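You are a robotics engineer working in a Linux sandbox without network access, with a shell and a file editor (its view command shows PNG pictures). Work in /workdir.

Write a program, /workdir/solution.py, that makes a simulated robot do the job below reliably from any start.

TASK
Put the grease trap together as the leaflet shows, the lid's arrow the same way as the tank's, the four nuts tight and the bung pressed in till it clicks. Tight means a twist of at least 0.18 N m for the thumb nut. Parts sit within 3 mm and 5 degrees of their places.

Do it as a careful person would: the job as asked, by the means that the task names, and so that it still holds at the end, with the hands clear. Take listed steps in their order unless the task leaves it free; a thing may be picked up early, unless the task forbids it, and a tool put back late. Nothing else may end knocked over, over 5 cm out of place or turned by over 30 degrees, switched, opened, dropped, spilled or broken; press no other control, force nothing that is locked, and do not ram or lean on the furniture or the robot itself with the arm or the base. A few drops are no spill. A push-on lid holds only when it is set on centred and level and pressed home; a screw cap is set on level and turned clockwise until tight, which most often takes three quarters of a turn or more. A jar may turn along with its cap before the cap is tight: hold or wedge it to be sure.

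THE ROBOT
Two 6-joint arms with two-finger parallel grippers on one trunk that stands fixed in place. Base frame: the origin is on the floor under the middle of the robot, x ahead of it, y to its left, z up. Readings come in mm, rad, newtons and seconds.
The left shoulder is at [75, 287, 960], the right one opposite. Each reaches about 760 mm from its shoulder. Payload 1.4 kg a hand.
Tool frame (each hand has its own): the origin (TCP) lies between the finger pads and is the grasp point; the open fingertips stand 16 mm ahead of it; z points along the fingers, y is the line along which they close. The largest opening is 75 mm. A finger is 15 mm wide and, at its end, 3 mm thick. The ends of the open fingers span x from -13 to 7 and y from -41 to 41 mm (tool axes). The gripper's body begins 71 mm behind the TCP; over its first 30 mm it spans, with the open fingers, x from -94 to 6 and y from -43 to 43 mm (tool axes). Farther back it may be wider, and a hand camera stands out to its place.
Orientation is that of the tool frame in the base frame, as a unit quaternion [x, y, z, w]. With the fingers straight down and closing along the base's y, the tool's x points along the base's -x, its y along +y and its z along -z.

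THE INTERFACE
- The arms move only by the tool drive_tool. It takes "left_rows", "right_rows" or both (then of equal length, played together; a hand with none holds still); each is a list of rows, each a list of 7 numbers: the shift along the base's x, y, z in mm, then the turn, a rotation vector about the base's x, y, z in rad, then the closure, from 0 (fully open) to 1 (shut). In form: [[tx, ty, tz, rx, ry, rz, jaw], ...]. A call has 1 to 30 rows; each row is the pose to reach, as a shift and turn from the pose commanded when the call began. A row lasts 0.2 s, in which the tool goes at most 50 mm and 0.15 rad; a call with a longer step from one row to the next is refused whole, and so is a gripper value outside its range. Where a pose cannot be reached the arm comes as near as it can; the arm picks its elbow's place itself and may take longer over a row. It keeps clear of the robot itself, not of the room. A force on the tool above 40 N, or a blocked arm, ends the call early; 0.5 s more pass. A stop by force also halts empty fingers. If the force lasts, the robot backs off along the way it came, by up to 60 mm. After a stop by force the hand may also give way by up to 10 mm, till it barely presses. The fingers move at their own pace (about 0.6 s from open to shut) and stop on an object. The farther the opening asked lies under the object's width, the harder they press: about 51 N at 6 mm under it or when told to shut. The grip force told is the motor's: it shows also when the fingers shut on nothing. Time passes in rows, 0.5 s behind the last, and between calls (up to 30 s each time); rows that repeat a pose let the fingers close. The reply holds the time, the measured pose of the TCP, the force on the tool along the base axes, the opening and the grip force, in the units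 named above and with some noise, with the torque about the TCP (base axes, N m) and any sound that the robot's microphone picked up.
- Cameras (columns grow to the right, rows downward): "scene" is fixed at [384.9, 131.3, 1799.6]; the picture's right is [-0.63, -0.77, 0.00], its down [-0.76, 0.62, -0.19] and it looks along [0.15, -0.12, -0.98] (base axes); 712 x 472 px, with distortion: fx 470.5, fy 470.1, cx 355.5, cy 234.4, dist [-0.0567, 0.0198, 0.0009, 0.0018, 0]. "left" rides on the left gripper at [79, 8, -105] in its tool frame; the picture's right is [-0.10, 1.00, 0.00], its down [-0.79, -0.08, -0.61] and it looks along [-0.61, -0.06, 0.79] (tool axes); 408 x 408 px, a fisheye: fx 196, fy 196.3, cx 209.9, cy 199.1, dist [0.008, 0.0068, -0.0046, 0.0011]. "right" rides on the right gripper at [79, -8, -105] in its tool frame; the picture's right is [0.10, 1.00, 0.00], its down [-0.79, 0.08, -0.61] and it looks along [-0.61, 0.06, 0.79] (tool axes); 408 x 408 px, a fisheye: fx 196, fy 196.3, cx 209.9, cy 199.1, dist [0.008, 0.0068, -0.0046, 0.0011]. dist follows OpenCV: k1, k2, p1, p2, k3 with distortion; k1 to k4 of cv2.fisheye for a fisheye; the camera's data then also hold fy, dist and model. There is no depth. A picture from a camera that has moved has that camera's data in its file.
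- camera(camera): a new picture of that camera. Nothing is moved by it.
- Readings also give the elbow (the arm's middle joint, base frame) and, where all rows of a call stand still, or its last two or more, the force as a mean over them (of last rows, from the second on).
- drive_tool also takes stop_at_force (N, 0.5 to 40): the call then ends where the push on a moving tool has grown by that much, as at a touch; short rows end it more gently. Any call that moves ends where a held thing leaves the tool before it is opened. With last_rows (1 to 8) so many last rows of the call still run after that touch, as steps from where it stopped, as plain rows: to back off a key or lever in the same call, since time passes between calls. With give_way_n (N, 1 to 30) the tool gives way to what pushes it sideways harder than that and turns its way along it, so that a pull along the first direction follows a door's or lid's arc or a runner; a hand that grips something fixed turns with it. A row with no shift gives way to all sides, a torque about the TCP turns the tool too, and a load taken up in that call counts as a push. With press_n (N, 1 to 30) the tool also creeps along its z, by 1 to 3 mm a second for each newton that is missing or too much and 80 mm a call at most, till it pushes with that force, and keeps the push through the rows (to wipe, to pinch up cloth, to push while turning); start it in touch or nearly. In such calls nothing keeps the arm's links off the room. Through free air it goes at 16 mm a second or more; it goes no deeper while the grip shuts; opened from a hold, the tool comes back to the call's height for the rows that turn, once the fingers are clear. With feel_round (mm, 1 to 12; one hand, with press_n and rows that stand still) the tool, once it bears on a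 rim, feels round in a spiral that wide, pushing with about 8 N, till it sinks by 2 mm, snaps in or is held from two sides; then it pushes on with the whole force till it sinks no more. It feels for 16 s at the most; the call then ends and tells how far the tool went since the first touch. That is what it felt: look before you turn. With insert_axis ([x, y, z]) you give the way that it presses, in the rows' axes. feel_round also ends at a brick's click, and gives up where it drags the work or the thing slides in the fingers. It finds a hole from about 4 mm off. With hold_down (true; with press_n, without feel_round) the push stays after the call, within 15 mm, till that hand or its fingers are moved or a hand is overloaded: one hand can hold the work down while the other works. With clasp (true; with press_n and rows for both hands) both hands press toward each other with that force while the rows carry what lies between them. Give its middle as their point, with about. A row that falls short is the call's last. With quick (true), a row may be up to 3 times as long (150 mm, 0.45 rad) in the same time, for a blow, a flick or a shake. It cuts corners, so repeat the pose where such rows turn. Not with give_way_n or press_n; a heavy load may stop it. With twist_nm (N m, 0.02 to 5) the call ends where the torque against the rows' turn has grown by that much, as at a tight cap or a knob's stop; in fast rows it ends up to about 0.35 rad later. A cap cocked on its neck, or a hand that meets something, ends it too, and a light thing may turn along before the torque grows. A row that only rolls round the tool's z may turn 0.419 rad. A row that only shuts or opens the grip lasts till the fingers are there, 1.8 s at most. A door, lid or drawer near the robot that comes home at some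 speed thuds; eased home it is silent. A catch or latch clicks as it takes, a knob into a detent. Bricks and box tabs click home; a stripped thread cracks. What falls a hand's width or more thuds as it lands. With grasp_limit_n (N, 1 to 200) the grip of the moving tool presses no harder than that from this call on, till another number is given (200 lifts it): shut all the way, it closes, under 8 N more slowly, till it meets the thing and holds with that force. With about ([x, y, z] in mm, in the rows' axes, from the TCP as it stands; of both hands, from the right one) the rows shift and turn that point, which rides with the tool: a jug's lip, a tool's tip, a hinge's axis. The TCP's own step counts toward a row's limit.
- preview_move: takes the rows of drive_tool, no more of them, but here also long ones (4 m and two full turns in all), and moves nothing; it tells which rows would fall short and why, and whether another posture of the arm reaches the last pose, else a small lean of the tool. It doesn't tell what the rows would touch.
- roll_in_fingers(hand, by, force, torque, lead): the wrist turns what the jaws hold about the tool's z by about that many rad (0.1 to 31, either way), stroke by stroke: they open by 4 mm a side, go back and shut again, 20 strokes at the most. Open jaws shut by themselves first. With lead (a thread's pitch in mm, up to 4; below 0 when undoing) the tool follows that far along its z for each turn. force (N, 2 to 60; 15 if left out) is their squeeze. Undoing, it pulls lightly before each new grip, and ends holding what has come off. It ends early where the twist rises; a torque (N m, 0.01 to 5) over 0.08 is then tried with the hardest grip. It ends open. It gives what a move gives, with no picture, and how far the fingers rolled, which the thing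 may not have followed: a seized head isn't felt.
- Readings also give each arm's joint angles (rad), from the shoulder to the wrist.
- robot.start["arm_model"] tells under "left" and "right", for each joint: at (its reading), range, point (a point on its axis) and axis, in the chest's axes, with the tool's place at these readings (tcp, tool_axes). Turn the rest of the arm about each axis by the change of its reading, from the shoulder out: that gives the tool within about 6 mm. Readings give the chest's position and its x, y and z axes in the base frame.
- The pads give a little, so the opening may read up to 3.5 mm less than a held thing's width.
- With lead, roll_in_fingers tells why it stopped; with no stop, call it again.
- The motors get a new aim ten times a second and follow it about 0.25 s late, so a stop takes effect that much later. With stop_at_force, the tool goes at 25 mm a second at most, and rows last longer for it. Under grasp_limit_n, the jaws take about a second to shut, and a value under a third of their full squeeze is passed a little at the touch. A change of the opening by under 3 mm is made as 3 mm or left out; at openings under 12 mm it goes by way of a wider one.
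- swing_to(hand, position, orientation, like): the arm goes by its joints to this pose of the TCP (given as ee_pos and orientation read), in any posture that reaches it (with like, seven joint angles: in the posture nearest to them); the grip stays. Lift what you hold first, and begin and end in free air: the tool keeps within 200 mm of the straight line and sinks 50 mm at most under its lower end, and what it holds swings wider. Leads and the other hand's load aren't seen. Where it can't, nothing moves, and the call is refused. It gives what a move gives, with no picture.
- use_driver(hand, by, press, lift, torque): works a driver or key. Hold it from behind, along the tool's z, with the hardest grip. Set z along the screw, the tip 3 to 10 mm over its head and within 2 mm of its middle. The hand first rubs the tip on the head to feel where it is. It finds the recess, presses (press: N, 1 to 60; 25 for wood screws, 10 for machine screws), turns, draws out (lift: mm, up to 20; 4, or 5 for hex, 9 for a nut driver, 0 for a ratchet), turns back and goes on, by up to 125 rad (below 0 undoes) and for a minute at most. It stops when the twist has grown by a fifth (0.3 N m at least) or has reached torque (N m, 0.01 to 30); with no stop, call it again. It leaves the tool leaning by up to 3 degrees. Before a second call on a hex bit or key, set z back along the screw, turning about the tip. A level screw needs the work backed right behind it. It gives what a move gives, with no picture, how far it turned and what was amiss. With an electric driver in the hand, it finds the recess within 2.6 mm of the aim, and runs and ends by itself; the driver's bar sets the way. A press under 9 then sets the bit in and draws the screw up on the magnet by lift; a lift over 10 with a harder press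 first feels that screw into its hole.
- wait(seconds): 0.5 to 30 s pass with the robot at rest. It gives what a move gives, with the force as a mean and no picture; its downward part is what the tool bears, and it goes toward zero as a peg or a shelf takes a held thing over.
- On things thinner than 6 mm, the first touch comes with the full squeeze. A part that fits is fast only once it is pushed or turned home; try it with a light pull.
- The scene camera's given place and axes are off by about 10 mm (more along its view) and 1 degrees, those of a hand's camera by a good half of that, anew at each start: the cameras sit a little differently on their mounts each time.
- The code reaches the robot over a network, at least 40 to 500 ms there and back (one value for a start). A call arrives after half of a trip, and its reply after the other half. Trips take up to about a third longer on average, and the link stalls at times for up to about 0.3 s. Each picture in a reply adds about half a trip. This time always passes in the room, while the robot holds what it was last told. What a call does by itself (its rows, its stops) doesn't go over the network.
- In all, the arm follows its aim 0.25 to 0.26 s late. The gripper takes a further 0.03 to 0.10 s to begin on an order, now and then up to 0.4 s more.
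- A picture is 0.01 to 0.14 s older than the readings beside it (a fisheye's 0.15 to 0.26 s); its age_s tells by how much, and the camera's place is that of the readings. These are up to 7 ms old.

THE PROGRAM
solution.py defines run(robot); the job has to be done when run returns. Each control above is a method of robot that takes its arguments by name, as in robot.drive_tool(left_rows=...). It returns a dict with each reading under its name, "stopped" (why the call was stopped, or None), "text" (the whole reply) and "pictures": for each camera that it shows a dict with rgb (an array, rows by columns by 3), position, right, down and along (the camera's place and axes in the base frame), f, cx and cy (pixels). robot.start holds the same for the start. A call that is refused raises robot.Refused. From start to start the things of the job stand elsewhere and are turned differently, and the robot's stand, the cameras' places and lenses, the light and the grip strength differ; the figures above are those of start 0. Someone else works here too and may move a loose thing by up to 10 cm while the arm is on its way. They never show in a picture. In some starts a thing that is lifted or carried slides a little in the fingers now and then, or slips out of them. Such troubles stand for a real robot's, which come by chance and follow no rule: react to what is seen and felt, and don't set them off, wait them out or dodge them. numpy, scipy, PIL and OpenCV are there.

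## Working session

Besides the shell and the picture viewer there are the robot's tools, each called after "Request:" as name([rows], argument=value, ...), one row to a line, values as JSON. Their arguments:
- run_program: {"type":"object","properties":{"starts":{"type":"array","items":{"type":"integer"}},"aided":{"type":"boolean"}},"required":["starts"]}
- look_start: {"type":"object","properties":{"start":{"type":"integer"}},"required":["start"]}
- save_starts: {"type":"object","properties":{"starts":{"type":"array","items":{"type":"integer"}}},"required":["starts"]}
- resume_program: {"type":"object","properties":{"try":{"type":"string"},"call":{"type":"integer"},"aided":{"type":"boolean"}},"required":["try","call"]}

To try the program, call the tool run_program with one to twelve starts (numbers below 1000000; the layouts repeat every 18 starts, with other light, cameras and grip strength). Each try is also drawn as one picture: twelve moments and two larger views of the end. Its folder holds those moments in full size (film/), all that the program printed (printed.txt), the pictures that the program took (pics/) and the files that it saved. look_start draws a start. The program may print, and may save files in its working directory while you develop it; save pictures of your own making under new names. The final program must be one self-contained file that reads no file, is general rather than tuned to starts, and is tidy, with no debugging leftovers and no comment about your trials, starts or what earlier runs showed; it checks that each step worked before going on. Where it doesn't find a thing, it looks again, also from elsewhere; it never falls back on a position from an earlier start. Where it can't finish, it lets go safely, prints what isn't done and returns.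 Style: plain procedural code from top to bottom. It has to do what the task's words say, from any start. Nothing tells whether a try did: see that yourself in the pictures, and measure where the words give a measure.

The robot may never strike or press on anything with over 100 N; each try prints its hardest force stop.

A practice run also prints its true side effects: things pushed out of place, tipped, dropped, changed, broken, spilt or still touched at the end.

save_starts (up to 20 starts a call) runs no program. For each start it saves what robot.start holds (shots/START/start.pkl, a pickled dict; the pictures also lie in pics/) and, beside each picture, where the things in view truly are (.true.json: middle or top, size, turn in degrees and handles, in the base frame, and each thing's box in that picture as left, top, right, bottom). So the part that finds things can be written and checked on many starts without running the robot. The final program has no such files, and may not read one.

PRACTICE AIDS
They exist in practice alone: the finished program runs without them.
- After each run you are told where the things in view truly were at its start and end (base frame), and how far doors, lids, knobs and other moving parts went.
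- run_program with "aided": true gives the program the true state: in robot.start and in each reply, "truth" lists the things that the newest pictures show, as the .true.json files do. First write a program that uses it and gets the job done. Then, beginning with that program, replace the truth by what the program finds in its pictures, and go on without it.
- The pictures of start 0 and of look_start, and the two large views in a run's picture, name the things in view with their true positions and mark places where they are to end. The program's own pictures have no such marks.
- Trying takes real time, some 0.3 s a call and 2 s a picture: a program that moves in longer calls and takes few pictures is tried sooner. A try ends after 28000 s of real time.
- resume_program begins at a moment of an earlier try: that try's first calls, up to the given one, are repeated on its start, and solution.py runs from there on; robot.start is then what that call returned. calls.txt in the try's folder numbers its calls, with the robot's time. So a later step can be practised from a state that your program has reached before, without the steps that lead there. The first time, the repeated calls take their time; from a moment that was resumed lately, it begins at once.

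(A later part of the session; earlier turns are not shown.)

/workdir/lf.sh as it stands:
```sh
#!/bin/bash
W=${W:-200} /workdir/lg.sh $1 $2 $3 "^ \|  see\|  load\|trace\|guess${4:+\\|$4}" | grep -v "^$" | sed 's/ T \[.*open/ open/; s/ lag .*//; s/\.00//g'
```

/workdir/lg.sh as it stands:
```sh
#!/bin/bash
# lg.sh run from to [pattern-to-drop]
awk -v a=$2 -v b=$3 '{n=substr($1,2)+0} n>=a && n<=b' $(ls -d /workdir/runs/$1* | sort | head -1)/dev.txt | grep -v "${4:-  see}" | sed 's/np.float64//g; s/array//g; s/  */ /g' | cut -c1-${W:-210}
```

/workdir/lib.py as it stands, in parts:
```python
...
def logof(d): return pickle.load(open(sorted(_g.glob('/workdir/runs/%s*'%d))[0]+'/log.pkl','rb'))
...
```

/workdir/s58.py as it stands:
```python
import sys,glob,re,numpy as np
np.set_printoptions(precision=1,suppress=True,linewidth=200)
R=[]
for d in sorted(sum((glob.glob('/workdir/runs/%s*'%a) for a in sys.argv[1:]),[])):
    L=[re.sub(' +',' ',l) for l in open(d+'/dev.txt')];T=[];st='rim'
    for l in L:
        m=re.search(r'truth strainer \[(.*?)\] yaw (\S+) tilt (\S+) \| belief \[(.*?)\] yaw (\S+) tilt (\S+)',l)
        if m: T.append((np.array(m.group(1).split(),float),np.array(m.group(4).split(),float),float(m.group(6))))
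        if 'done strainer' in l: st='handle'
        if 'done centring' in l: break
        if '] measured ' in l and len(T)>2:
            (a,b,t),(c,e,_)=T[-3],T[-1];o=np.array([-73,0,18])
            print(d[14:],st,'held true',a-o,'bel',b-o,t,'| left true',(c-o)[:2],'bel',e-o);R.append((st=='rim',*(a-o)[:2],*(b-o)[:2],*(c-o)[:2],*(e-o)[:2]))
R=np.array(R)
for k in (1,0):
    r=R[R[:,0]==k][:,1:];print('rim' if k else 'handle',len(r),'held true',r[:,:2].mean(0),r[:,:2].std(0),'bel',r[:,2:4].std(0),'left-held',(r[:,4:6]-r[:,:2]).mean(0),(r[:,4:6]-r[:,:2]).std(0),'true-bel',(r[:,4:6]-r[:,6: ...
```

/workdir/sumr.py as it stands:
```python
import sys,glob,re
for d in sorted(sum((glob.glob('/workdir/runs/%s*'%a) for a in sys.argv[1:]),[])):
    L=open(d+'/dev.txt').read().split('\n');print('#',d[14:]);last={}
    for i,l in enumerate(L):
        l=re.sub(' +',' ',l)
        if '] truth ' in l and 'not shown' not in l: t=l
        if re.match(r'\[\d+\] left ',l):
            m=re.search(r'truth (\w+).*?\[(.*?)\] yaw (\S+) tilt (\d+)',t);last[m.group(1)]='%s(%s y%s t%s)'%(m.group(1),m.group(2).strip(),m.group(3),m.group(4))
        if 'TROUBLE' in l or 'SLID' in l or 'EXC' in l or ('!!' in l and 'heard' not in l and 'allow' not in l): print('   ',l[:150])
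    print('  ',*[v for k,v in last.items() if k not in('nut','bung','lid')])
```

Request:
run_program(starts=[156,157,158,159,160,161,162,167,168,171,173,176], aided=true)

```text
start 156: the program ran to its end; ended at 1177 s after 789 calls; force stops 0; side effects: none; picture: runs/059_start156/film.png
truly, at the start (base frame, mm): grease trap tank middle [466.0, 373.0, 818.0], turned -50.0 degrees; perforated screen middle [671.0, 166.0, 797.0], turned -50.0 degrees; arched baffle middle [606.0, 243.0, 798.0], turned -50.0 degrees; low weir middle [638.0, 205.0, 788.0], turned -50.0 degrees; crumb strainer middle [514.0, 133.0, 798.0], turned 40.0 degrees; outlet pipe middle [585.0, 49.0, 792.0], turned -50.0 degrees; trap lid middle [266.0, 547.0, 768.0], turned 40.0 degrees; thumb nut middle [273.0, 375.0, 761.0], turned -50.0 degrees; thumb nut middle [312.0, 329.0, 761.0], turned -50.0 degrees; thumb nut middle [350.0, 283.0, 761.0], turned -50.0 degrees; thumb nut middle [389.0, 237.0, 761.0], turned -50.0 degrees; inspection bung middle [427.0, 191.0, 765.0], turned -50.0 degrees; white parts board middle [434.0, 346.0, 754.0], turned -50.0 degrees; tart middle [200.0, 741.0, 754.0], turned -168.0 degrees
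truly, at the end (base frame, mm): grease trap tank middle [466.0, 373.0, 818.0], turned -50.0 degrees; trap lid middle [465.0, 373.0, 881.0], turned -50.0 degrees; thumb nut middle [340.0, 409.0, 880.0], turned -31.0 degrees; thumb nut middle [478.0, 243.0, 880.0], turned -82.0 degrees; thumb nut middle [592.0, 338.0, 880.0], turned -42.0 degrees; thumb nut middle [453.0, 504.0, 880.0], turned -84.0 degrees; inspection bung middle [516.0, 312.0, 877.0], turned -80.0 degrees; white parts board middle [434.0, 346.0, 754.0], turned -50.0 degrees; tart middle [200.0, 741.0, 754.0], turned -168.0 degrees; tart middle [260.0, 801.0, 754.0], turned -54.0 degrees
nut 4: tightened with 0.49 N m
nut 3: tightened with 0.65 N m
near right nut: the nut 2 has moved
nut 2: tightened with 0.39 N m
nut 1: tightened with 0.45 N m
The grease trap is put together.

start 157: the program ran to its end; ended at 1595 s after 856 calls; force stops 0; side effects: none; picture: runs/059_start157/film.png
truly, at the start (base frame, mm): grease trap tank middle [452.0, 374.0, 818.0], turned -43.0 degrees; perforated screen middle [681.0, 195.0, 797.0], turned -43.0 degrees; arched baffle middle [608.0, 263.0, 798.0], turned -43.0 degrees; low weir middle [644.0, 229.0, 788.0], turned -43.0 degrees; crumb strainer middle [531.0, 142.0, 798.0], turned 47.0 degrees; outlet pipe middle [612.0, 68.0, 792.0], turned -43.0 degrees; trap lid middle [230.0, 520.0, 768.0], turned 47.0 degrees; thumb nut middle [260.0, 350.0, 761.0], turned -43.0 degrees; thumb nut middle [304.0, 310.0, 761.0], turned -43.0 degrees; thumb nut middle [348.0, 269.0, 761.0], turned -43.0 degrees; thumb nut middle [393.0, 228.0, 761.0], turned -43.0 degrees; inspection bung middle [437.0, 188.0, 765.0], turned -43.0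 degrees; white parts board middle [423.0, 343.0, 754.0], turned -43.0 degrees
truly, at the end (base frame, mm): grease trap tank middle [451.0, 374.0, 818.0], turned -43.0 degrees; trap lid middle [452.0, 373.0, 881.0], turned -43.0 degrees; thumb nut middle [322.0, 393.0, 880.0], turned -21.0 degrees; thumb nut middle [480.0, 246.0, 880.0], turned -60.0 degrees; thumb nut middle [581.0, 355.0, 880.0], turned -48.0 degrees; thumb nut middle [422.0, 502.0, 880.0], turned -17.0 degrees; inspection bung middle [510.0, 319.0, 877.0], turned 78.0 degrees; white parts board middle [423.0, 343.0, 754.0], turned -43.0 degrees; tart middle [200.0, 741.0, 754.0], turned -168.0 degrees
nut 4: tightened with 0.54 N m
nut 3: tightened with 0.54 N m
nut 2: tightened with 0.54 N m
nut 1: tightened with 0.39 N m
The grease trap is put together.

start 158: the program ran to its end; ended at 1357 s after 799 calls; force stops 0; side effects: none; picture: runs/059_start158/film.png
truly, at the start (base frame, mm): grease trap tank middle [472.0, 393.0, 818.0], turned -37.0 degrees; perforated screen middle [719.0, 240.0, 797.0], turned -37.0 degrees; arched baffle middle [638.0, 299.0, 798.0], turned -37.0 degrees; low weir middle [679.0, 270.0, 788.0], turned -37.0 degrees; crumb strainer middle [575.0, 171.0, 798.0], turned 53.0 degrees; outlet pipe middle [663.0, 106.0, 792.0], turned -37.0 degrees; trap lid middle [236.0, 516.0, 768.0], turned 53.0 degrees; thumb nut middle [284.0, 350.0, 761.0], turned -37.0 degrees; thumb nut middle [332.0, 314.0, 761.0], turned -37.0 degrees; thumb nut middle [380.0, 278.0, 761.0], turned -37.0 degrees; thumb nut middle [428.0, 242.0, 761.0], turned -37.0 degrees; inspection bung middle [476.0, 207.0, 765.0], turned -37.0 degrees; white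 parts board middle [447.0, 360.0, 754.0], turned -37.0 degrees
truly, at the end (base frame, mm): grease trap tank middle [471.0, 393.0, 818.0], turned -37.0 degrees; trap lid middle [471.0, 394.0, 881.0], turned -37.0 degrees; thumb nut middle [340.0, 398.0, 880.0], turned -25.0 degrees; thumb nut middle [514.0, 269.0, 880.0], turned -49.0 degrees; thumb nut middle [602.0, 388.0, 880.0], turned -67.0 degrees; thumb nut middle [429.0, 517.0, 880.0], turned -18.0 degrees; inspection bung middle [535.0, 346.0, 877.0], turned -7.0 degrees; white parts board middle [446.0, 360.0, 754.0], turned -37.0 degrees; tart middle [200.0, 741.0, 754.0], turned -168.0 degrees
strainer: the strainer has moved
nut 4: tightened with 0.33 N m
nut 3: tightened with 0.48 N m
nut 2: tightened with 0.32 N m
nut 1: tightened with 0.40 N m
The grease trap is put together.

start 159: the program ran to its end; ended at 1205 s after 750 calls; force stops 0; side effects: none; picture: runs/059_start159/film.png
truly, at the start (base frame, mm): grease trap tank middle [451.0, 365.0, 818.0], turned -46.0 degrees; perforated screen middle [670.0, 173.0, 797.0], turned -46.0 degrees; arched baffle middle [601.0, 245.0, 798.0], turned -46.0 degrees; low weir middle [636.0, 209.0, 788.0], turned -46.0 degrees; crumb strainer middle [517.0, 129.0, 798.0], turned 44.0 degrees; outlet pipe middle [594.0, 50.0, 792.0], turned -46.0 degrees; trap lid middle [239.0, 524.0, 768.0], turned 44.0 degrees; thumb nut middle [259.0, 352.0, 761.0], turned -46.0 degrees; thumb nut middle [300.0, 309.0, 761.0], turned -46.0 degrees; thumb nut middle [342.0, 266.0, 761.0], turned -46.0 degrees; thumb nut middle [384.0, 223.0, 761.0], turned -46.0 degrees; inspection bung middle [426.0, 180.0, 765.0], turned -46.0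 degrees; white parts board middle [421.0, 336.0, 754.0], turned -46.0 degrees
truly, at the end (base frame, mm): grease trap tank middle [451.0, 365.0, 818.0], turned -46.0 degrees; trap lid middle [452.0, 365.0, 881.0], turned -46.0 degrees; thumb nut middle [323.0, 391.0, 880.0], turned -21.0 degrees; thumb nut middle [473.0, 236.0, 880.0], turned -69.0 degrees; thumb nut middle [429.0, 494.0, 880.0], turned -16.0 degrees; thumb nut middle [579.0, 338.0, 880.0], turned -44.0 degrees; inspection bung middle [507.0, 307.0, 877.0], turned 74.0 degrees; white parts board middle [421.0, 335.0, 754.0], turned -46.0 degrees; tart middle [200.0, 741.0, 754.0], turned -168.0 degrees
nut 3: tightened with 0.43 N m
nut 4: tightened with 0.33 N m
nut 2: tightened with 0.46 N m
nut 1: tightened with 0.49 N m
The grease trap is put together.

start 160: the program ran to its end; ended at 1407 s after 972 calls; force stops 0; side effects: none; picture: runs/059_start160/film.png
truly, at the start (base frame, mm): grease trap tank middle [489.0, 391.0, 818.0], turned -48.0 degrees; perforated screen middle [702.0, 193.0, 797.0], turned -48.0 degrees; arched baffle middle [635.0, 267.0, 798.0], turned -48.0 degrees; low weir middle [668.0, 230.0, 788.0], turned -48.0 degrees; crumb strainer middle [547.0, 154.0, 798.0], turned 42.0 degrees; outlet pipe middle [621.0, 72.0, 792.0], turned -48.0 degrees; trap lid middle [281.0, 556.0, 768.0], turned 42.0 degrees; thumb nut middle [296.0, 385.0, 761.0], turned -48.0 degrees; thumb nut middle [336.0, 340.0, 761.0], turned -48.0 degrees; thumb nut middle [377.0, 296.0, 761.0], turned -48.0 degrees; thumb nut middle [417.0, 252.0, 761.0], turned -48.0 degrees; inspection bung middle [458.0, 207.0, 765.0], turned -48.0 degrees; white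 parts board middle [458.0, 363.0, 754.0], turned -48.0 degrees
truly, at the end (base frame, mm): grease trap tank middle [489.0, 391.0, 818.0], turned -48.0 degrees; trap lid middle [489.0, 392.0, 881.0], turned -48.0 degrees; thumb nut middle [361.0, 421.0, 880.0], turned -20.0 degrees; thumb nut middle [506.0, 262.0, 880.0], turned -48.0 degrees; thumb nut middle [616.0, 361.0, 880.0], turned -63.0 degrees; thumb nut middle [471.0, 521.0, 880.0], turned -16.0 degrees; inspection bung middle [542.0, 333.0, 877.0], turned -18.0 degrees; white parts board middle [458.0, 363.0, 754.0], turned -48.0 degrees; grease trap leaflet middle [620.0, 603.0, 873.0], turned -43.0 degrees
centring the strainer: the strainer stands aside of its place
nut 4: tightened with 0.41 N m
nut 3: tightened with 0.39 N m
near right nut: the nut does not find its stud
near right nut: the nut does not find its stud
nut 2: tightened with 0.62 N m
nut 1: tightened with 0.60 N m
The grease trap is put together.

start 161: the program ran to its end; ended at 1253 s after 774 calls; force stops 0; side effects: none; picture: runs/059_start161/film.png
truly, at the start (base frame, mm): grease trap tank middle [450.0, 365.0, 818.0], turned -42.0 degrees; perforated screen middle [682.0, 190.0, 797.0], turned -42.0 degrees; arched baffle middle [608.0, 256.0, 798.0], turned -42.0 degrees; low weir middle [645.0, 223.0, 788.0], turned -42.0 degrees; crumb strainer middle [533.0, 134.0, 798.0], turned 48.0 degrees; outlet pipe middle [615.0, 61.0, 792.0], turned -42.0 degrees; trap lid middle [226.0, 507.0, 768.0], turned 48.0 degrees; thumb nut middle [259.0, 338.0, 761.0], turned -42.0 degrees; thumb nut middle [303.0, 298.0, 761.0], turned -42.0 degrees; thumb nut middle [348.0, 258.0, 761.0],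 turned -42.0 degrees; thumb nut middle [393.0, 218.0, 761.0], turned -42.0 degrees; inspection bung middle [438.0, 178.0, 765.0], turned -42.0 degrees; white parts board middle [422.0, 333.0, 754.0], turned -42.0 degrees
truly, at the end (base frame, mm): grease trap tank middle [449.0, 365.0, 818.0], turned -42.0 degrees; trap lid middle [450.0, 365.0, 881.0], turned -42.0 degrees; thumb nut middle [319.0, 382.0, 880.0], turned -12.0 degrees; thumb nut middle [480.0, 238.0, 880.0], turned -115.0 degrees; thumb nut middle [579.0, 348.0, 880.0], turned -57.0 degrees; thumb nut middle [418.0, 492.0, 880.0], turned 1.0 degrees; inspection bung middle [510.0, 311.0, 877.0], turned -12.0 degrees; white parts board middle [422.0, 333.0, 754.0], turned -42.0 degrees; tart middle [200.0, 741.0, 754.0], turned -168.0 degrees
centring the strainer: the strainer stands aside of its place
nut 4: tightened with 0.50 N m
nut 3: tightened with 0.47 N m
near right nut: the nut does not find its stud
nut 2: tightened with 0.31 N m
nut 1: tightened with 0.54 N m
The grease trap is put together.

start 162: the program ran to its end; ended at 1721 s after 1018 calls; force stops 0; side effects: none; picture: runs/059_start162/film.png
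truly, at the start (base frame, mm): grease trap tank middle [565.0, -80.0, 818.0], turned -93.0 degrees; perforated screen middle [576.0, -371.0, 797.0], turned -93.0 degrees; arched baffle middle [580.0, -271.0, 798.0], turned -93.0 degrees; low weir middle [578.0, -321.0, 788.0], turned -93.0 degrees; crumb strainer middle [438.0, -290.0, 798.0], turned -3.0 degrees; outlet pipe middle [433.0, -400.0, 792.0], turned -93.0 degrees; trap lid middle [534.0, 183.0, 768.0], turned -3.0 degrees; thumb nut middle [423.0, 51.0, 761.0], turned -93.0 degrees; thumb nut middle [421.0, -9.0, 761.0], turned -93.0 degrees; thumb nut middle [418.0, -69.0, 761.0], turned -93.0 degrees; thumb nut middle [415.0, -129.0, 761.0], turned -93.0 degrees; inspection bung middle [413.0, -189.0, 765.0], turned -93.0 degrees; white parts board middle [523.0, -78.0, 754.0], turned -93.0 degrees
truly, at the end (base frame, mm): grease trap tank middle [559.0, -55.0, 818.0], turned -92.0 degrees; trap lid middle [560.0, -56.0, 881.0], turned -92.0 degrees; thumb nut middle [490.0, 56.0, 880.0], turned -124.0 degrees; thumb nut middle [481.0, -160.0, 880.0], turned 141.0 degrees; thumb nut middle [629.0, -166.0, 880.0], turned -145.0 degrees; thumb nut middle [638.0, 50.0, 880.0], turned -156.0 degrees; inspection bung middle [557.0, -136.0, 877.0], turned -92.0 degrees
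far left nut: the nut 4 does not sit in its place
nut 4: tightened with 0.49 N m
nut 3: tightened with 0.42 N m
nut 2: tightened with 0.69 N m
near left nut: the nut 1 has moved
nut 1: tightened with 0.51 N m
The grease trap is put together.

start 167: the program ran to its end; ended at 1773 s after 1070 calls; force stops 0; side effects: none; picture: runs/059_start167/film.png
truly, at the start (base frame, mm): grease trap tank middle [561.0, -44.0, 818.0], turned -90.0 degrees; perforated screen middle [585.0, -334.0, 797.0], turned -90.0 degrees; arched baffle middle [585.0, -234.0, 798.0], turned -90.0 degrees; low weir middle [585.0, -284.0, 788.0], turned -90.0 degrees; crumb strainer middle [444.0, -259.0, 798.0], turned 0.0 degrees; outlet pipe middle [444.0, -369.0, 792.0], turned -90.0 degrees; trap lid middle [519.0, 218.0, 768.0], turned 0.0 degrees; thumb nut middle [414.0, 81.0, 761.0], turned -90.0 degrees; thumb nut middle [414.0, 21.0, 761.0], turned -90.0 degrees; thumb nut middle [414.0, -39.0, 761.0], turned -90.0 degrees; thumb nut middle [414.0, -99.0, 761.0], turned -90.0 degrees; inspection bung middle [414.0, -159.0, 765.0], turned -90.0 degrees; white parts board middle [519.0, -44.0, 754.0], turned -90.0 degrees
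truly, at the end (base frame, mm): grease trap tank middle [555.0, -44.0, 818.0], turned -89.0 degrees; trap lid middle [556.0, -45.0, 881.0], turned -89.0 degrees; thumb nut middle [627.0, 66.0, 880.0], turned -133.0 degrees; thumb nut middle [632.0, -150.0, 880.0], turned -119.0 degrees; thumb nut middle [479.0, 62.0, 880.0], turned -71.0 degrees; thumb nut middle [484.0, -154.0, 880.0], turned -141.0 degrees; inspection bung middle [558.0, -125.0, 877.0], turned -88.0 degrees
nut 1: tightened with 0.45 N m
nut 2: tightened with 0.51 N m
nut 4: tightened with 0.35 N m
nut 3: tightened with 0.38 N m
The grease trap is put together.

start 168: the program ran to its end; ended at 1829 s after 1110 calls; force stops 0; side effects: none; picture: runs/059_start168/film.png
truly, at the start (base frame, mm): grease trap tank middle [584.0, -67.0, 818.0], turned -95.0 degrees; perforated screen middle [583.0, -358.0, 797.0], turned -95.0 degrees; arched baffle middle [592.0, -258.0, 798.0], turned -95.0 degrees; low weir middle [588.0, -308.0, 788.0], turned -95.0 degrees; crumb strainer middle [449.0, -271.0, 798.0], turned -5.0 degrees; outlet pipe middle [440.0, -381.0, 792.0], turned -95.0 degrees; trap lid middle [564.0, 198.0, 768.0], turned -5.0 degrees; thumb nut middle [448.0, 70.0, 761.0], turned -95.0 degrees; thumb nut middle [443.0, 10.0, 761.0], turned -95.0 degrees; thumb nut middle [438.0, -50.0, 761.0], turned -95.0 degrees; thumb nut middle [433.0, -109.0, 761.0], turned -95.0 degrees; inspection bung middle [428.0, -169.0, 765.0], turned -95.0 degrees; white parts board middle [542.0, -63.0, 754.0], turned -95.0 degrees
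truly, at the end (base frame, mm): grease trap tank middle [579.0, -39.0, 818.0], turned -95.0 degrees; trap lid middle [580.0, -40.0, 881.0], turned -95.0 degrees; thumb nut middle [514.0, 75.0, 880.0], turned -143.0 degrees; thumb nut middle [496.0, -140.0, 880.0], turned 165.0 degrees; thumb nut middle [644.0, -153.0, 880.0], turned -145.0 degrees; thumb nut middle [662.0, 63.0, 880.0], turned 148.0 degrees; inspection bung middle [573.0, -119.0, 877.0], turned -96.0 degrees
centring the strainer: the strainer stands aside of its place
centring the strainer: the strainer stands aside of its place
centring the strainer: the strainer stands aside of its place
centring the strainer: the strainer stands aside of its place
nut 4: tightened with 0.54 N m
far right nut: the nut is not in the fingers
nut 3: tightened with 0.45 N m
nut 2: tightened with 0.48 N m
nut 1: tightened with 0.51 N m
The grease trap is put together.

start 171: the program ran to its end; ended at 1780 s after 973 calls; force stops 0; side effects: none; picture: runs/059_start171/film.png
truly, at the start (base frame, mm): grease trap tank middle [569.0, -61.0, 818.0], turned -93.0 degrees; perforated screen middle [579.0, -352.0, 797.0], turned -93.0 degrees; arched baffle middle [584.0, -252.0, 798.0], turned -93.0 degrees; low weir middle [581.0, -302.0, 788.0], turned -93.0 degrees; crumb strainer middle [442.0, -270.0, 798.0], turned -3.0 degrees; outlet pipe middle [436.0, -380.0, 792.0], turned -93.0 degrees; trap lid middle [541.0, 202.0, 768.0], turned -3.0 degrees; thumb nut middle [429.0, 71.0, 761.0], turned -93.0 degrees; thumb nut middle [426.0, 11.0, 761.0], turned -93.0 degrees; thumb nut middle [423.0, -49.0, 761.0], turned -93.0 degrees; thumb nut middle [420.0, -109.0, 761.0],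 turned -93.0 degrees; inspection bung middle [417.0, -169.0, 765.0], turned -93.0 degrees; white parts board middle [527.0, -59.0, 754.0], turned -93.0 degrees
truly, at the end (base frame, mm): grease trap tank middle [566.0, -37.0, 818.0], turned -93.0 degrees; trap lid middle [567.0, -38.0, 881.0], turned -93.0 degrees; thumb nut middle [498.0, 75.0, 880.0], turned -135.0 degrees; thumb nut middle [486.0, -141.0, 880.0], turned 167.0 degrees; thumb nut middle [634.0, -149.0, 880.0], turned -140.0 degrees; thumb nut middle [646.0, 67.0, 880.0], turned 163.0 degrees; inspection bung middle [562.0, -118.0, 877.0], turned -78.0 degrees
nut 4: tightened with 0.49 N m
nut 3: tightened with 0.41 N m
nut 2: tightened with 0.44 N m
nut 1: tightened with 0.54 N m
The grease trap is put together.

start 173: the program ran to its end; ended at 1461 s after 983 calls; force stops 0; side effects: none; picture: runs/059_start173/film.png
truly, at the start (base frame, mm): grease trap tank middle [445.0, -15.0, 818.0], turned -87.0 degrees; perforated screen middle [486.0, -303.0, 797.0], turned -87.0 degrees; arched baffle middle [480.0, -203.0, 798.0], turned -87.0 degrees; low weir middle [483.0, -253.0, 788.0], turned -87.0 degrees; crumb strainer middle [341.0, -237.0, 798.0], turned 3.0 degrees; outlet pipe middle [347.0, -346.0, 792.0], turned -87.0 degrees; trap lid middle [388.0, 244.0, 768.0], turned 3.0 degrees; thumb nut middle [291.0, 101.0, 761.0], turned -87.0 degrees; thumb nut middle [295.0, 41.0, 761.0], turned -87.0 degrees; thumb nut middle [298.0, -19.0, 761.0], turned -87.0 degrees; thumb nut middle [302.0, -79.0, 761.0], turned -87.0 degrees; inspection bung middle [305.0, -138.0, 765.0], turned -87.0 degrees; white parts board middle [403.0, -18.0, 754.0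], turned -87.0 degrees
truly, at the end (base frame, mm): grease trap tank middle [445.0, -15.0, 818.0], turned -87.0 degrees; trap lid middle [445.0, -16.0, 881.0], turned -87.0 degrees; thumb nut middle [525.0, -119.0, 880.0], turned -165.0 degrees; thumb nut middle [365.0, 88.0, 880.0], turned -64.0 degrees; thumb nut middle [377.0, -127.0, 880.0], turned 176.0 degrees; inspection bung middle [449.0, -96.0, 877.0], turned -71.0 degrees; tart middle [516.0, 433.0, 754.0], turned 147.0 degrees; tart middle [516.0, 516.0, 754.0], turned 90.0 degrees; tart middle [600.0, 433.0, 754.0], turned -99.0 degrees; pizza box left front ear middle [481.0, 664.0, 741.0], turned to -0.0 degrees (shut 90.0, open 0.0); baking tray middle [600.0, 474.0, 744.0], turned 90.0 degrees; tart middle [600.0, 516.0, 754.0], turned -156.0 degrees
truly, parts that move: pizza box left front ear turns from 90 (shut) to 0 (open) degrees: -0 at the start, -0 to -0 on the way, -0 at the end
lid: the left arm was stopped: stopped in row 6 (left hand): the held thing left the tool; the commanded pose is now the measured one
nut 4: tightened with 0.34 N m
nut 1: tightened with 0.38 N m
near right nut: the nut does not find its stud
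nut 3: tightened with 0.45 N m
nut 2: tightened with 0.50 N m
The grease trap is put together.

start 176: the program ran to its end; ended at 1416 s after 881 calls; force stops 0; side effects: none; picture: runs/059_start176/film.png
truly, at the start (base frame, mm): grease trap tank middle [472.0, 393.0, 818.0], turned -37.0 degrees; perforated screen middle [719.0, 240.0, 797.0], turned -37.0 degrees; arched baffle middle [638.0, 299.0, 798.0], turned -37.0 degrees; low weir middle [679.0, 270.0, 788.0], turned -37.0 degrees; crumb strainer middle [575.0, 171.0, 798.0], turned 53.0 degrees; outlet pipe middle [663.0, 106.0, 792.0], turned -37.0 degrees; trap lid middle [236.0, 516.0, 768.0], turned 53.0 degrees; thumb nut middle [284.0, 350.0, 761.0], turned -37.0 degrees; thumb nut middle [332.0, 314.0, 761.0], turned -37.0 degrees; thumb nut middle [380.0, 278.0, 761.0], turned -37.0 degrees; thumb nut middle [428.0, 242.0, 761.0], turned -37.0 degrees; inspection bung middle [476.0, 207.0, 765.0], turned -37.0 degrees; white parts board middle [447.0, 360.0, 754.0], turned -37.0 degrees; tart middle [200.0, 741.0, 754.0], turned -168.0 degrees
truly, at the end (base frame, mm): grease trap tank middle [471.0, 393.0, 818.0], turned -37.0 degrees; trap lid middle [471.0, 393.0, 881.0], turned -37.0 degrees; thumb nut middle [341.0, 398.0, 880.0], turned -11.0 degrees; thumb nut middle [514.0, 269.0, 880.0], turned -34.0 degrees; thumb nut middle [429.0, 517.0, 880.0], turned -16.0 degrees; thumb nut middle [602.0, 388.0, 880.0], turned -55.0 degrees; inspection bung middle [535.0, 345.0, 877.0], turned -7.0 degrees; white parts board middle [447.0, 360.0, 754.0], turned -37.0 degrees; tart middle [200.0, 741.0, 754.0], turned -168.0 degrees; grease trap leaflet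 middle [646.0, 622.0, 873.0], turned -40.0 degrees
nut 3: tightened with 0.38 N m
nut 4: tightened with 0.45 N m
near right nut: the nut does not find its stud
near right nut: the nut does not find its stud
near right nut: the nut does not find its stud
nut 2: tightened with 0.53 N m
nut 1: tightened with 0.46 N m
The grease trap is put together.
```

```bash
cd /workdir && python3 sumr.py 059 | cut -c1-220; python3 s57.py 059 | awk '{print $1,$3,$(NF-3),$(NF-2),$NF}' | paste - - - - | sed 's/059_start//g' | cut -c1-230; python3 s58.py 059 | cut -c1-220
```

```text
# 059_start156
    [512] TROUBLE near right nut the nut 2 has moved
   screen(-35.6 1.1 18. y0.00 t0) baffle(10. -0.5 18. y0.00 t0) weir(55.4 -0.8 18. y0.00 t0) strainer(-73.1 -0. 18. y180.00 t0) pipe(83.7 0.2 18. y-30.00 t0)
# 059_start157
   screen(-35.4 -1.6 18. y1.00 t0) baffle(9.9 -0.3 18. y0.00 t0) weir(55.2 -0.5 18. y0.00 t0) strainer(-73.6 -1.7 18. y181.00 t0) pipe(84.2 0.6 18. y-15.00 t0)
# 059_start158
    [132] TROUBLE strainer the strainer has moved
   screen(-35.8 -0.7 18. y0.00 t0) baffle(9.2 -0.6 18. y1.00 t0) weir(54.4 0.9 18. y0.00 t0) strainer(-73. -1.2 18. y181.00 t0) pipe(83.6 0.4 18. y30.00 t0)
# 059_start159
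   screen(-35.3 -0.6 18. y0.00 t0) baffle(9.9 0.2 18. y0.00 t0) weir(55.9 0.3 18. y0.00 t0) strainer(-72.1 -1.3 18. y180.00 t0) pipe(84.1 0.8 18. y-15.00 t0)
# 059_start160
    [210] TROUBLE centring the strainer the strainer stands aside of its place
    [645] TROUBLE near right nut the nut does not find its stud
    [664] TROUBLE near right nut the nut does not find its stud
   screen(-36.1 -1.2 18. y0.00 t0) baffle(9.9 0.5 18. y1.00 t0) weir(54.6 -0.7 18. y0.00 t0) strainer(-72.2 -1. 18. y181.00 t0) pipe(83.5 0.1 18. y-30.00 t0)
# 059_start161
    [162] TROUBLE centring the strainer the strainer stands aside of its place
    [530] TROUBLE near right nut the nut does not find its stud
   screen(-34.8 -1.7 18. y0.00 t0) baffle(10. 0.9 18. y0.00 t0) weir(55.2 -0.1 18. y0.00 t0) strainer(-73. -1.1 18. y181.00 t0) pipe(83.5 -0.1 18. y-15.00 t0)
# 059_start162
    [357] TROUBLE far left nut the nut 4 does not sit in its place
    [843] TROUBLE near left nut the nut 1 has moved
   screen(-35.4 -0.2 18. y0.00 t0) baffle(9.8 1.4 18. y0.00 t0) weir(55.1 -0.2 18. y0.00 t0) strainer(-72.8 0.1 18. y0.00 t0) pipe(83.2 0.1 18. y-30.00 t0)
# 059_start167
    [186] SLID [ 0.6 -0.6 -8. -0.1 -0.4 0.2]
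   screen(-35.5 -0.5 18. y0.00 t0) baffle(9.2 0.6 18. y0.00 t0) weir(54.6 -0.5 18. y0.00 t0) strainer(-73.1 -1.6 18. y0.00 t0) pipe(84. -0.1 18. y-30.00 t0)
# 059_start168
    [159] SLID [ 0.2 -0.2 -5.5 -0.1 -0. -0.2]
    [238] TROUBLE centring the strainer the strainer stands aside of its place
    [261] TROUBLE centring the strainer the strainer stands aside of its place
    [296] TROUBLE centring the strainer the strainer stands aside of its place
    [329] TROUBLE centring the strainer the strainer stands aside of its place
    [420] SLID [-1.2 -0.1 -4.5 -0.1 3.3 -0.2]
    [454] SLID [ 0.1 0.2 -2.6 -0.1 0.1 0. ]
    [613] SLID [-0.1 0.1 -1.7 -0. 0.1 -0. ]
    [708] TROUBLE far right nut the nut is not in the fingers
   screen(-35.4 -0.2 18. y0.00 t0) baffle(10.4 0.1 18. y1.00 t0) weir(55.1 -0.2 18. y1.00 t0) strainer(-73.1 -0.9 18. y0.00 t0) pipe(84.2 -0.2 18. y-45.00 t0)
# 059_start171
   screen(-35.4 -0.9 18. y0.00 t0) baffle(9.5 0.6 18. y0.00 t0) weir(55.1 0.8 18. y0.00 t0) strainer(-73.8 -0.9 18. y0.00 t0) pipe(83.9 0.3 18. y-30.00 t0)
# 059_start173
    [59] SLID [-0.3 0.5 -6. 0.2 0.1 -0. ]
    [127] SLID [-0.2 0.2 -4.3 0. 0. -0.2]
    [239] !! stopped in row 6 (left hand): the held thing left the tool; the commanded pose is now the measured one
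    [239] TROUBLE lid the left arm was stopped: stopped in row 6 (left hand): the held thing left the tool; the commanded pose is now the measured one
    [651] TROUBLE near right nut the nut does not find its stud
   screen(-35.1 -0.2 18. y0.00 t0) baffle(10. -0.5 18. y0.00 t0) weir(55.1 0.1 18. y0.00 t0) strainer(-72.1 -0.2 18. y-1.00 t0) pipe(84.1 0.6 18. y105.00 t0)
# 059_start176
    [538] TROUBLE near right nut the nut does not find its stud
    [558] TROUBLE near right nut the nut does not find its stud
    [601] TROUBLE near right nut the nut does not find its stud
   screen(-35.8 -0.7 18. y0.00 t0) baffle(10. 0. 18. y0.00 t0) weir(54.2 -0.5 18. y0.00 t0) strainer(-72.2 -0.6 18. y181.00 t0) pipe(83.6 0.4 18. y30.00 t0)
156 4 2199(72/75):0.49 2208(9/28):0.48 0.44	156 3 2212(72/75):0.65 2212(0/28):0.24 0.29	156 2 2175(74/75):0.17 2196(21/32):0.39 0.30	156 1 2185(72/75):0.24 2196(11/28):0.45 0.42
157 4 2210(1/28):0.36 2210(0/32):0.13 0.24	157 3 2203(69/75):0.54 2209(6/28):0.47 0.49	157 2 2184(73/75):0.29 2205(21/28):0.54 0.44	157 1 2204(64/75):0.39 2213(9/32):0.29 0.28
158 4 2195(14/28):0.27 2195(0/32):0.12 0.33	158 3 2196(61/75):0.36 2206(10/28):0.45 0.48	158 2 2188(70/75):0.31 2200(12/28):0.28 0.32	158 1 2183(66/75):0.27 2194(11/28):0.40 0.32
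159 3 2202(50/75):0.43 2205(3/28):0.23 0.26	159 4 2190(71/75):0.33 2202(12/28):0.27 0.29	159 2 2190(57/75):0.21 2197(7/28):0.46 0.41	159 1 2209(61/75):0.49 2209(0/28):0.18 0.19
160 4 2194(69/75):0.41 2202(8/28):0.19 0.31	160 3 2205(47/75):0.36 2205(0/28):0.39 0.33	160 2 2206(68/75):0.62 2206(0/32):0.27 0.25	160 1 2206(58/75):0.60 2206(0/28):0.28 0.27
161 4 2191(73/75):0.33 2208(17/28):0.50 0.44	161 3 2219(21/75):0.29 2220(1/28):0.47 0.39	161 2 2178(67/75):0.18 2190(12/28):0.31 0.29	161 1 2194(58/75):0.39 2204(10/32):0.54 0.43
162 4 2200(56/61):0.49 2209(9/28):0.25 0.36	162 3 2210(64/75):0.42 2210(0/28):0.28 0.27	162 2 2192(71/75):0.34 2212(20/28):0.69 0.50	162 1 2192(62/75):0.38 2202(10/28):0.51 0.41
167 1 2204(0/28):0.10 2204(0/32):0.21 0.18	167 2 2204(52/75):0.16 2205(1/28):0.34 0.51	167 4 2194(72/75):0.23 2204(10/28):0.35 0.15	167 3 2199(7/28):0.12 2201(2/32):0.15 0.20
168 4 2209(38/72):0.54 2217(8/32):0.27 0.36	168 3 963(72/75):-0.03 1030(66/75):-0.02 -0.04	168 3 1173(27/68):0.40 1174(1/28):0.45 0.34	168 2 2188(59/75):0.16 2196(8/28):0.48 0.26
168 1 2200(68/75):0.51 2209(9/32):0.50 0.47	171 4 2204(62/75):0.49 2204(0/28):0.18 0.19	171 3 2206(48/61):0.41 2207(1/28):0.35 0.36	171 2 2185(73/75):0.28 2197(12/28):0.44 0.35
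171 1 2200(64/75):0.54 2202(2/32):0.29 0.32	173 4 2181(65/75):0.16 2191(10/28):0.34 0.33	173 1 2160(30/32):0.11 2188(28/28):0.38 0.23	173 3 2179(74/75):0.32 2194(15/28):0.45 0.35
173 2 2187(65/75):0.28 2197(10/28):0.50 0.37	176 3 2189(73/75):0.36 2200(11/28):0.35 0.38	176 4 2208(71/75):0.45 2208(0/28):0.28 0.30	176 2 2190(59/75):0.38 2201(11/32):0.53 0.50
176 1 2207(60/75):0.39 2208(1/28):0.46 0.38			
059_start156 rim held true [-0.1 -0.  22. ] bel [-0.4 -0.4 21.9] 0.2 | left true [-0.1 -0. ] bel [0.1 0.1 0.1]
059_start157 rim held true [ 0.8 -1.7 24. ] bel [ 0.7 -0.5 25.2] 0.4 | left true [ 0.  -3.8] bel [-0.6 -2.3  0.1]
059_start157 handle held true [-1.3 -0.9  1. ] bel [-0.7  0.   1.7] 0.2 | left true [-0.6 -1.7] bel [-1.2 -0.6  0.1]
059_start158 rim held true [-0.8 -1.8 25. ] bel [-0.5 -0.5 25.5] 0.4 | left true [-1.6 -2.4] bel [-0.9 -1.6  0.1]
059_start158 handle held true [-0.6 -0.4  2. ] bel [-0.1  0.1  2. ] 0.2 | left true [ 0.  -1.2] bel [-0.1 -0.4  0.1]
059_start159 rim held true [ 0.9 -1.3 26. ] bel [-0.4 -0.4 25.7] 0.1 | left true [ 0.9 -1.3] bel [-0.9 -0.7  0.1]
059_start160 rim held true [ 0.1 -0.3 22. ] bel [ 0.2  0.9 22.6] 0.2 | left true [-4.8 -1.2] bel [-3.9 -0.4  0. ]
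059_start160 handle held true [ 0.2 -1.7  3. ] bel [ 0.  -0.6  2.9] 0.2 | left true [ 0.9 -2.4] bel [ 1.5 -1.1  0. ]
059_start160 handle held true [ 0.8 -1.   2. ] bel [ 0.3 -0.1  2.2] 0.5 | left true [ 0.8 -1. ] bel [1.2 0.3 0. ]
059_start161 rim held true [-0.1 -2.5 28. ] bel [-0.3 -0.8 27.7] 0.1 | left true [-2.9 -2.4] bel [-2.5 -0.9  0. ]
059_start161 handle held true [ 1.4 -1.2  6. ] bel [ 0.7 -0.5  5.8] 0.4 | left true [1.5 0.2] bel [1.8 0.8 0. ]
059_start161 handle held true [ 0.  -1.1  2. ] bel [ 0.4 -0.1  3.2] 0.1 | left true [ 0.  -1.1] bel [-0.3 -0.   0.1]
059_start162 rim held true [ 0.6 -2.1 24. ] bel [ 0.5 -0.6 24.4] 0.6 | left true [ 1.3 -3.4] bel [ 1.1 -2.5  0. ]
059_start162 handle held true [0.2 0.1 0. ] bel [0.5 0.2 0.2] 0.2 | left true [0.2 0.1] bel [0.4 0.3 0. ]
059_start167 rim held true [ 0.8 -1.7 15. ] bel [ 1.  -0.1 15.5] 0.2 | left true [ 2.7 -3. ] bel [ 2.4 -1.3 -0.1]
059_start167 handle held true [0.2 0.4 4. ] bel [0.4 1.1 3.7] 0.3 | left true [-0.1 -1.6] bel [ 0.3 -0.7  0. ]
059_start168 rim held true [ 0.3 -3.1 23. ] bel [ 0.2 -1.3 25. ] 0.1 | left true [ 1.  -4.3] bel [ 0.6 -2.3  0. ]
059_start168 handle held true [ 2.1 -0.5  0. ] bel [ 0.4 -0.2  0.4] 0.4 | left true [ 1.8 -1.4] bel [-0.2 -1.5  0.2]
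059_start168 handle held true [ 2.1 -0.5  1. ] bel [-0.1 -0.2  0.8] 0.1 | left true [-0.6 -2.8] bel [-1.7 -1.8  0.1]
059_start168 handle held true [ 1.2 -0.2  5. ] bel [0.8 0.1 4.7] 0.1 | left true [-1.6 -2.5] bel [-2.6 -1.4  0.1]
059_start168 handle held true [-0.1 -0.9  1. ] bel [-0.9  0.3  0.9] 0.9 | left true [-1.3 -1.6] bel [-2.3 -1.5  0.1]
059_start168 handle held true [0.2 0.1 2. ] bel [-0.2  0.4  2.3] 0.3 | left true [-0.1 -0.9] bel [-1.4  0.1  0. ]
059_start171 rim held true [-2.  -1.6 25. ] bel [-1.9  0.6 27.3] 1.0 | left true [ 1.4 -4.6] bel [ 1.  -2.8  0. ]
059_start171 handle held true [ 1.4 -0.5  1. ] bel [0.5 0.6 0.7] 0.1 | left true [-0.8 -0.9] bel [-0.1 -0.   0. ]
059_start173 rim held true [-0.2 -1.2 18. ] bel [-0.4 -0.6 19.4] 0.2 | left true [ 1.8 -2.3] bel [ 1.3 -1.2  0. ]
059_start173 handle held true [ 0.9 -0.2  4. ] bel [ 0.1 -0.5  4.5] 0.2 | left true [ 0.9 -0.2] bel [ 0.1 -0.9  0.2]
059_start176 rim held true [ 0.6 -2.  23. ] bel [ 0.1 -0.3 23.5] 0.0 | left true [-0.2 -2.6] bel [-0.1 -2.2  0.1]
059_start176 handle held true [-0.6 -0.4  4. ] bel [-0.5  0.   2.5] 0.5 | left true [ 0.8 -0.6] bel [-0.1 -0.2  0.1]
rim 12 held true [ 0.1 -1.6] [0.8 0.8] bel [0.7 0.6] left-held [-0.1 -1. ] [2.1 0.9] true-bel [ 0.2 -1.1] [0.7 0.6]
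handle 16 held true [ 0.5 -0.6] [0.9 0.5] bel [0.5 0.4] left-held [-0.4 -0.7] [1.2 0.9] true-bel [ 0.4 -0.7] [0.8 0.5]
```

```bash
cd /workdir && ./lf.sh 059_start168 226 262 | cut -c1-170; python3 - <<'E'
from lib import *
np.set_printoptions(precision=1,suppress=True,linewidth=200)
L=logof('059_start168')
for c in L['calls']:
    if 226<=c['n']<=238 or 252<=c['n']<=261:
        o=c['out'];print(c['n'],len(c['k'].get('left_rows',[])),np.array(o['left_ee_pos']),np.array(o['left_joint angles'])*1000,o['left_opening'],np.array(o['left_contact_force']))
E
```

```text
[226] truth strainer [-72. -4.3 18. ] yaw 0 tilt 0 | belief [-73.1 -3.5 17.9] yaw 89.6 tilt 0.0
[228] closing in [-3.5 3.2 -1.1 -0.6 -0.4 0.1] F [0.7 0.3 0. ] open 24.40 grip 0.10
[230] closing in [-0.6 -0.4 -0.1 0.4 0.2 -0.1] F [0. 0.1 0.1] open 24.40 grip 0.10
[230] closed in [-0.6 -0.4 -0.1 0.4 0.2 -0.1]
[230] == round strainer t=361 real=380
[231] shut F [0.4 0. 0.6] open 11.50 grip 50.20
[232] lifted 0 24.49 [ 1.7 1.4 0.7 0.2 0.4 -0.3] F [-4.6 2.1 -3.5] open 11.50 grip 50.20
[232] truth strainer [-72. -4.3 18. ] yaw 0 tilt 0 | belief [-74.4 -3.3 42.5] yaw 89.5 tilt 0.4
[232] == took strainer t=366 real=384
[234] truth strainer [-70.9 -0.5 18. ] yaw 0 tilt 1 | belief [-72.6 -0.2 18.4] yaw 89.7 tilt 0.4
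[234] 4 F [ 2.2 -2. 1.4] open 11.50 grip 49.70
[238] truth strainer [-71.2 -1.4 18. ] yaw 0 tilt 0 | belief [-74.5 -2.8 20.8] yaw 89.0 tilt 0.2
[238] left True [3.2 2.8 0.2]
[238] truth strainer [-71.2 -1.4 18. ] yaw 0 tilt 0 | belief [-73.2 -1.5 18.2] yaw 89.3 tilt 0.0
[238] measured [1.5 0.2 0. ]
[238] TROUBLE centring the strainer the strainer stands aside of its place
[238] == trouble centring the strainer t=375 real=392
[240] plan strainer 13.69 left lean 0.0 [ 0. 0. 83.] 35 take reach/room 37 10.50 short 0 leave reach/room [34, 25] 10.90
[244] truth strainer [-71.2 -1.4 18. ] yaw 0 tilt 0 | belief [-72.8 -0.3 18.1] yaw 89.8 tilt 0.1
[246] closing in [ 1.1 0.2 0.1 -0.1 0.1 -0. ] F [-0.9 0.2 1. ] open 23.70 grip 0.10
[246] closed in [ 1.1 0.2 0.1 -0.1 0.1 -0. ]
[246] == round strainer t=388 real=400
[247] shut F [-0.5 2. 1.3] open 11.50 grip 50.10
[248] lifted 0 18.20 [ 6.5 -1.4 4.9 0.5 0.9 -0.5] F [ 1.1 -1.1 -3.7] open 11.50 grip 50.20
[249] lifted 1.50 26.78 [-2.2 1.8 0.6 -0.5 -0.2 0.1] F [ 3.5 -1. -2.7] open 11.50 grip 50.20
[249] truth strainer [-71.2 -1.4 18. ] yaw 0 tilt 0 | belief [-71. 1.6 44.4] yaw 89.9 tilt 0.8
[249] == took strainer t=393 real=404
[251] truth strainer [-73.9 -3.8 20. ] yaw 0 tilt 1 | belief [-75.9 -3. 20. ] yaw 89.9 tilt 0.6
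[254] truth strainer [-72.1 -1.2 19. ] yaw 0 tilt 0 | belief [-74.4 0.2 18.1] yaw 89.4 tilt 0.4
[257] truth strainer [-70.9 -0.5 19. ] yaw 0 tilt 0 | belief [-73.1 -0.2 18.8] yaw 90.2 tilt 0.1
[257] 4 F [ 2.5 -1.1 -3.1] open 11.50 grip 49.80
[261] truth strainer [-73.6 -2.8 18. ] yaw 0 tilt 0 | belief [-75.4 -2.4 19.1] yaw 89.7 tilt 0.2
[261] left True [3.4 1.1 0.2]
[261] truth strainer [-73.6 -2.8 18. ] yaw 0 tilt 0 | belief [-74.7 -1.8 18.1] yaw 89.7 tilt 0.0
[261] measured [2.5 0.1 0. ]
[261] TROUBLE centring the strainer the strainer stands aside of its place
[261] == trouble centring the strainer t=407 real=416
226 1 [518.8  20.8 888.9] [ 483.  777.    0. 1159.  724. 1197. -696.] 24.4 [ 3.2 -2.1 -0.1]
227 5 [525.1   4.1 867.7] [ 504.  841.    0. 1134.  663. 1203. -670.] 24.4 [0.7 0.3 0. ]
229 1 [521.1   4.8 865.1] [ 504.  845.    0. 1136.  681. 1196. -677.] 24.4 [0.  0.1 0.1]
231 2 [521.3   4.6 865. ] [ 506.  846.    0. 1134.  679. 1197. -675.] 11.5 [0.4 0.  0.6]
232 6 [523.    6.8 890.4] [ 501.  841.    0. 1040.  787. 1199. -677.] 11.5 [-4.6  2.1 -3.5]
233 3 [526.4   7.1 865.7] [ 499.  871.    0. 1084.  714. 1206. -674.] 11.5 [ 2.2 -2.   1.4]
235 3 [526.5   6.3 865.6] [ 501.  871.    0. 1086.  710. 1206. -674.] 23.7 [0.8 0.4 0.3]
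236 7 [526.8   7.  899.6] [ 499.  862.    0.  963.  846. 1206. -675.] 23.7 [-0.6  0.6 -2.2]
237 11 [491.6  23.7 959. ] [ 583.  845.    0.  716. 1192. 1628.   56.] 23.7 [-1.3  1.5 -1.4]
252 1 [525.3   9.1 865.7] [ 496.  852.    0. 1119.  689. 1203. -672.] 11.5 [ 2.8 -1.2 -0.2]
253 1 [526.4  10.1 865.3] [ 494.  852.    0. 1122.  686. 1203. -688.] 11.5 [ 1.2 -1.5 -3.1]
255 1 [527.1   9.2 866.5] [ 494.  848.    0. 1124.  679. 1203. -675.] 11.5 [ 8.2 -4.  -1.2]
256 1 [526.5   8.9 866.1] [ 496.  850.    0. 1124.  679. 1203. -667.] 11.5 [ 2.5 -1.1 -3.1]
258 3 [524.4   9.7 864.7] [ 496.  852.    0. 1124.  688. 1204. -667.] 23.7 [ 0.5 -0.4 -0.7]
259 7 [527.6   9.  901.1] [ 496.  840.    0. 1004.  813. 1204. -672.] 23.7 [ 0.   0.  -0.6]
260 11 [491.5  23.1 955.8] [ 585.  850.    0.  719. 1187. 1630.   52.] 23.7 [ 1.7 -0.8 -0.7]
```

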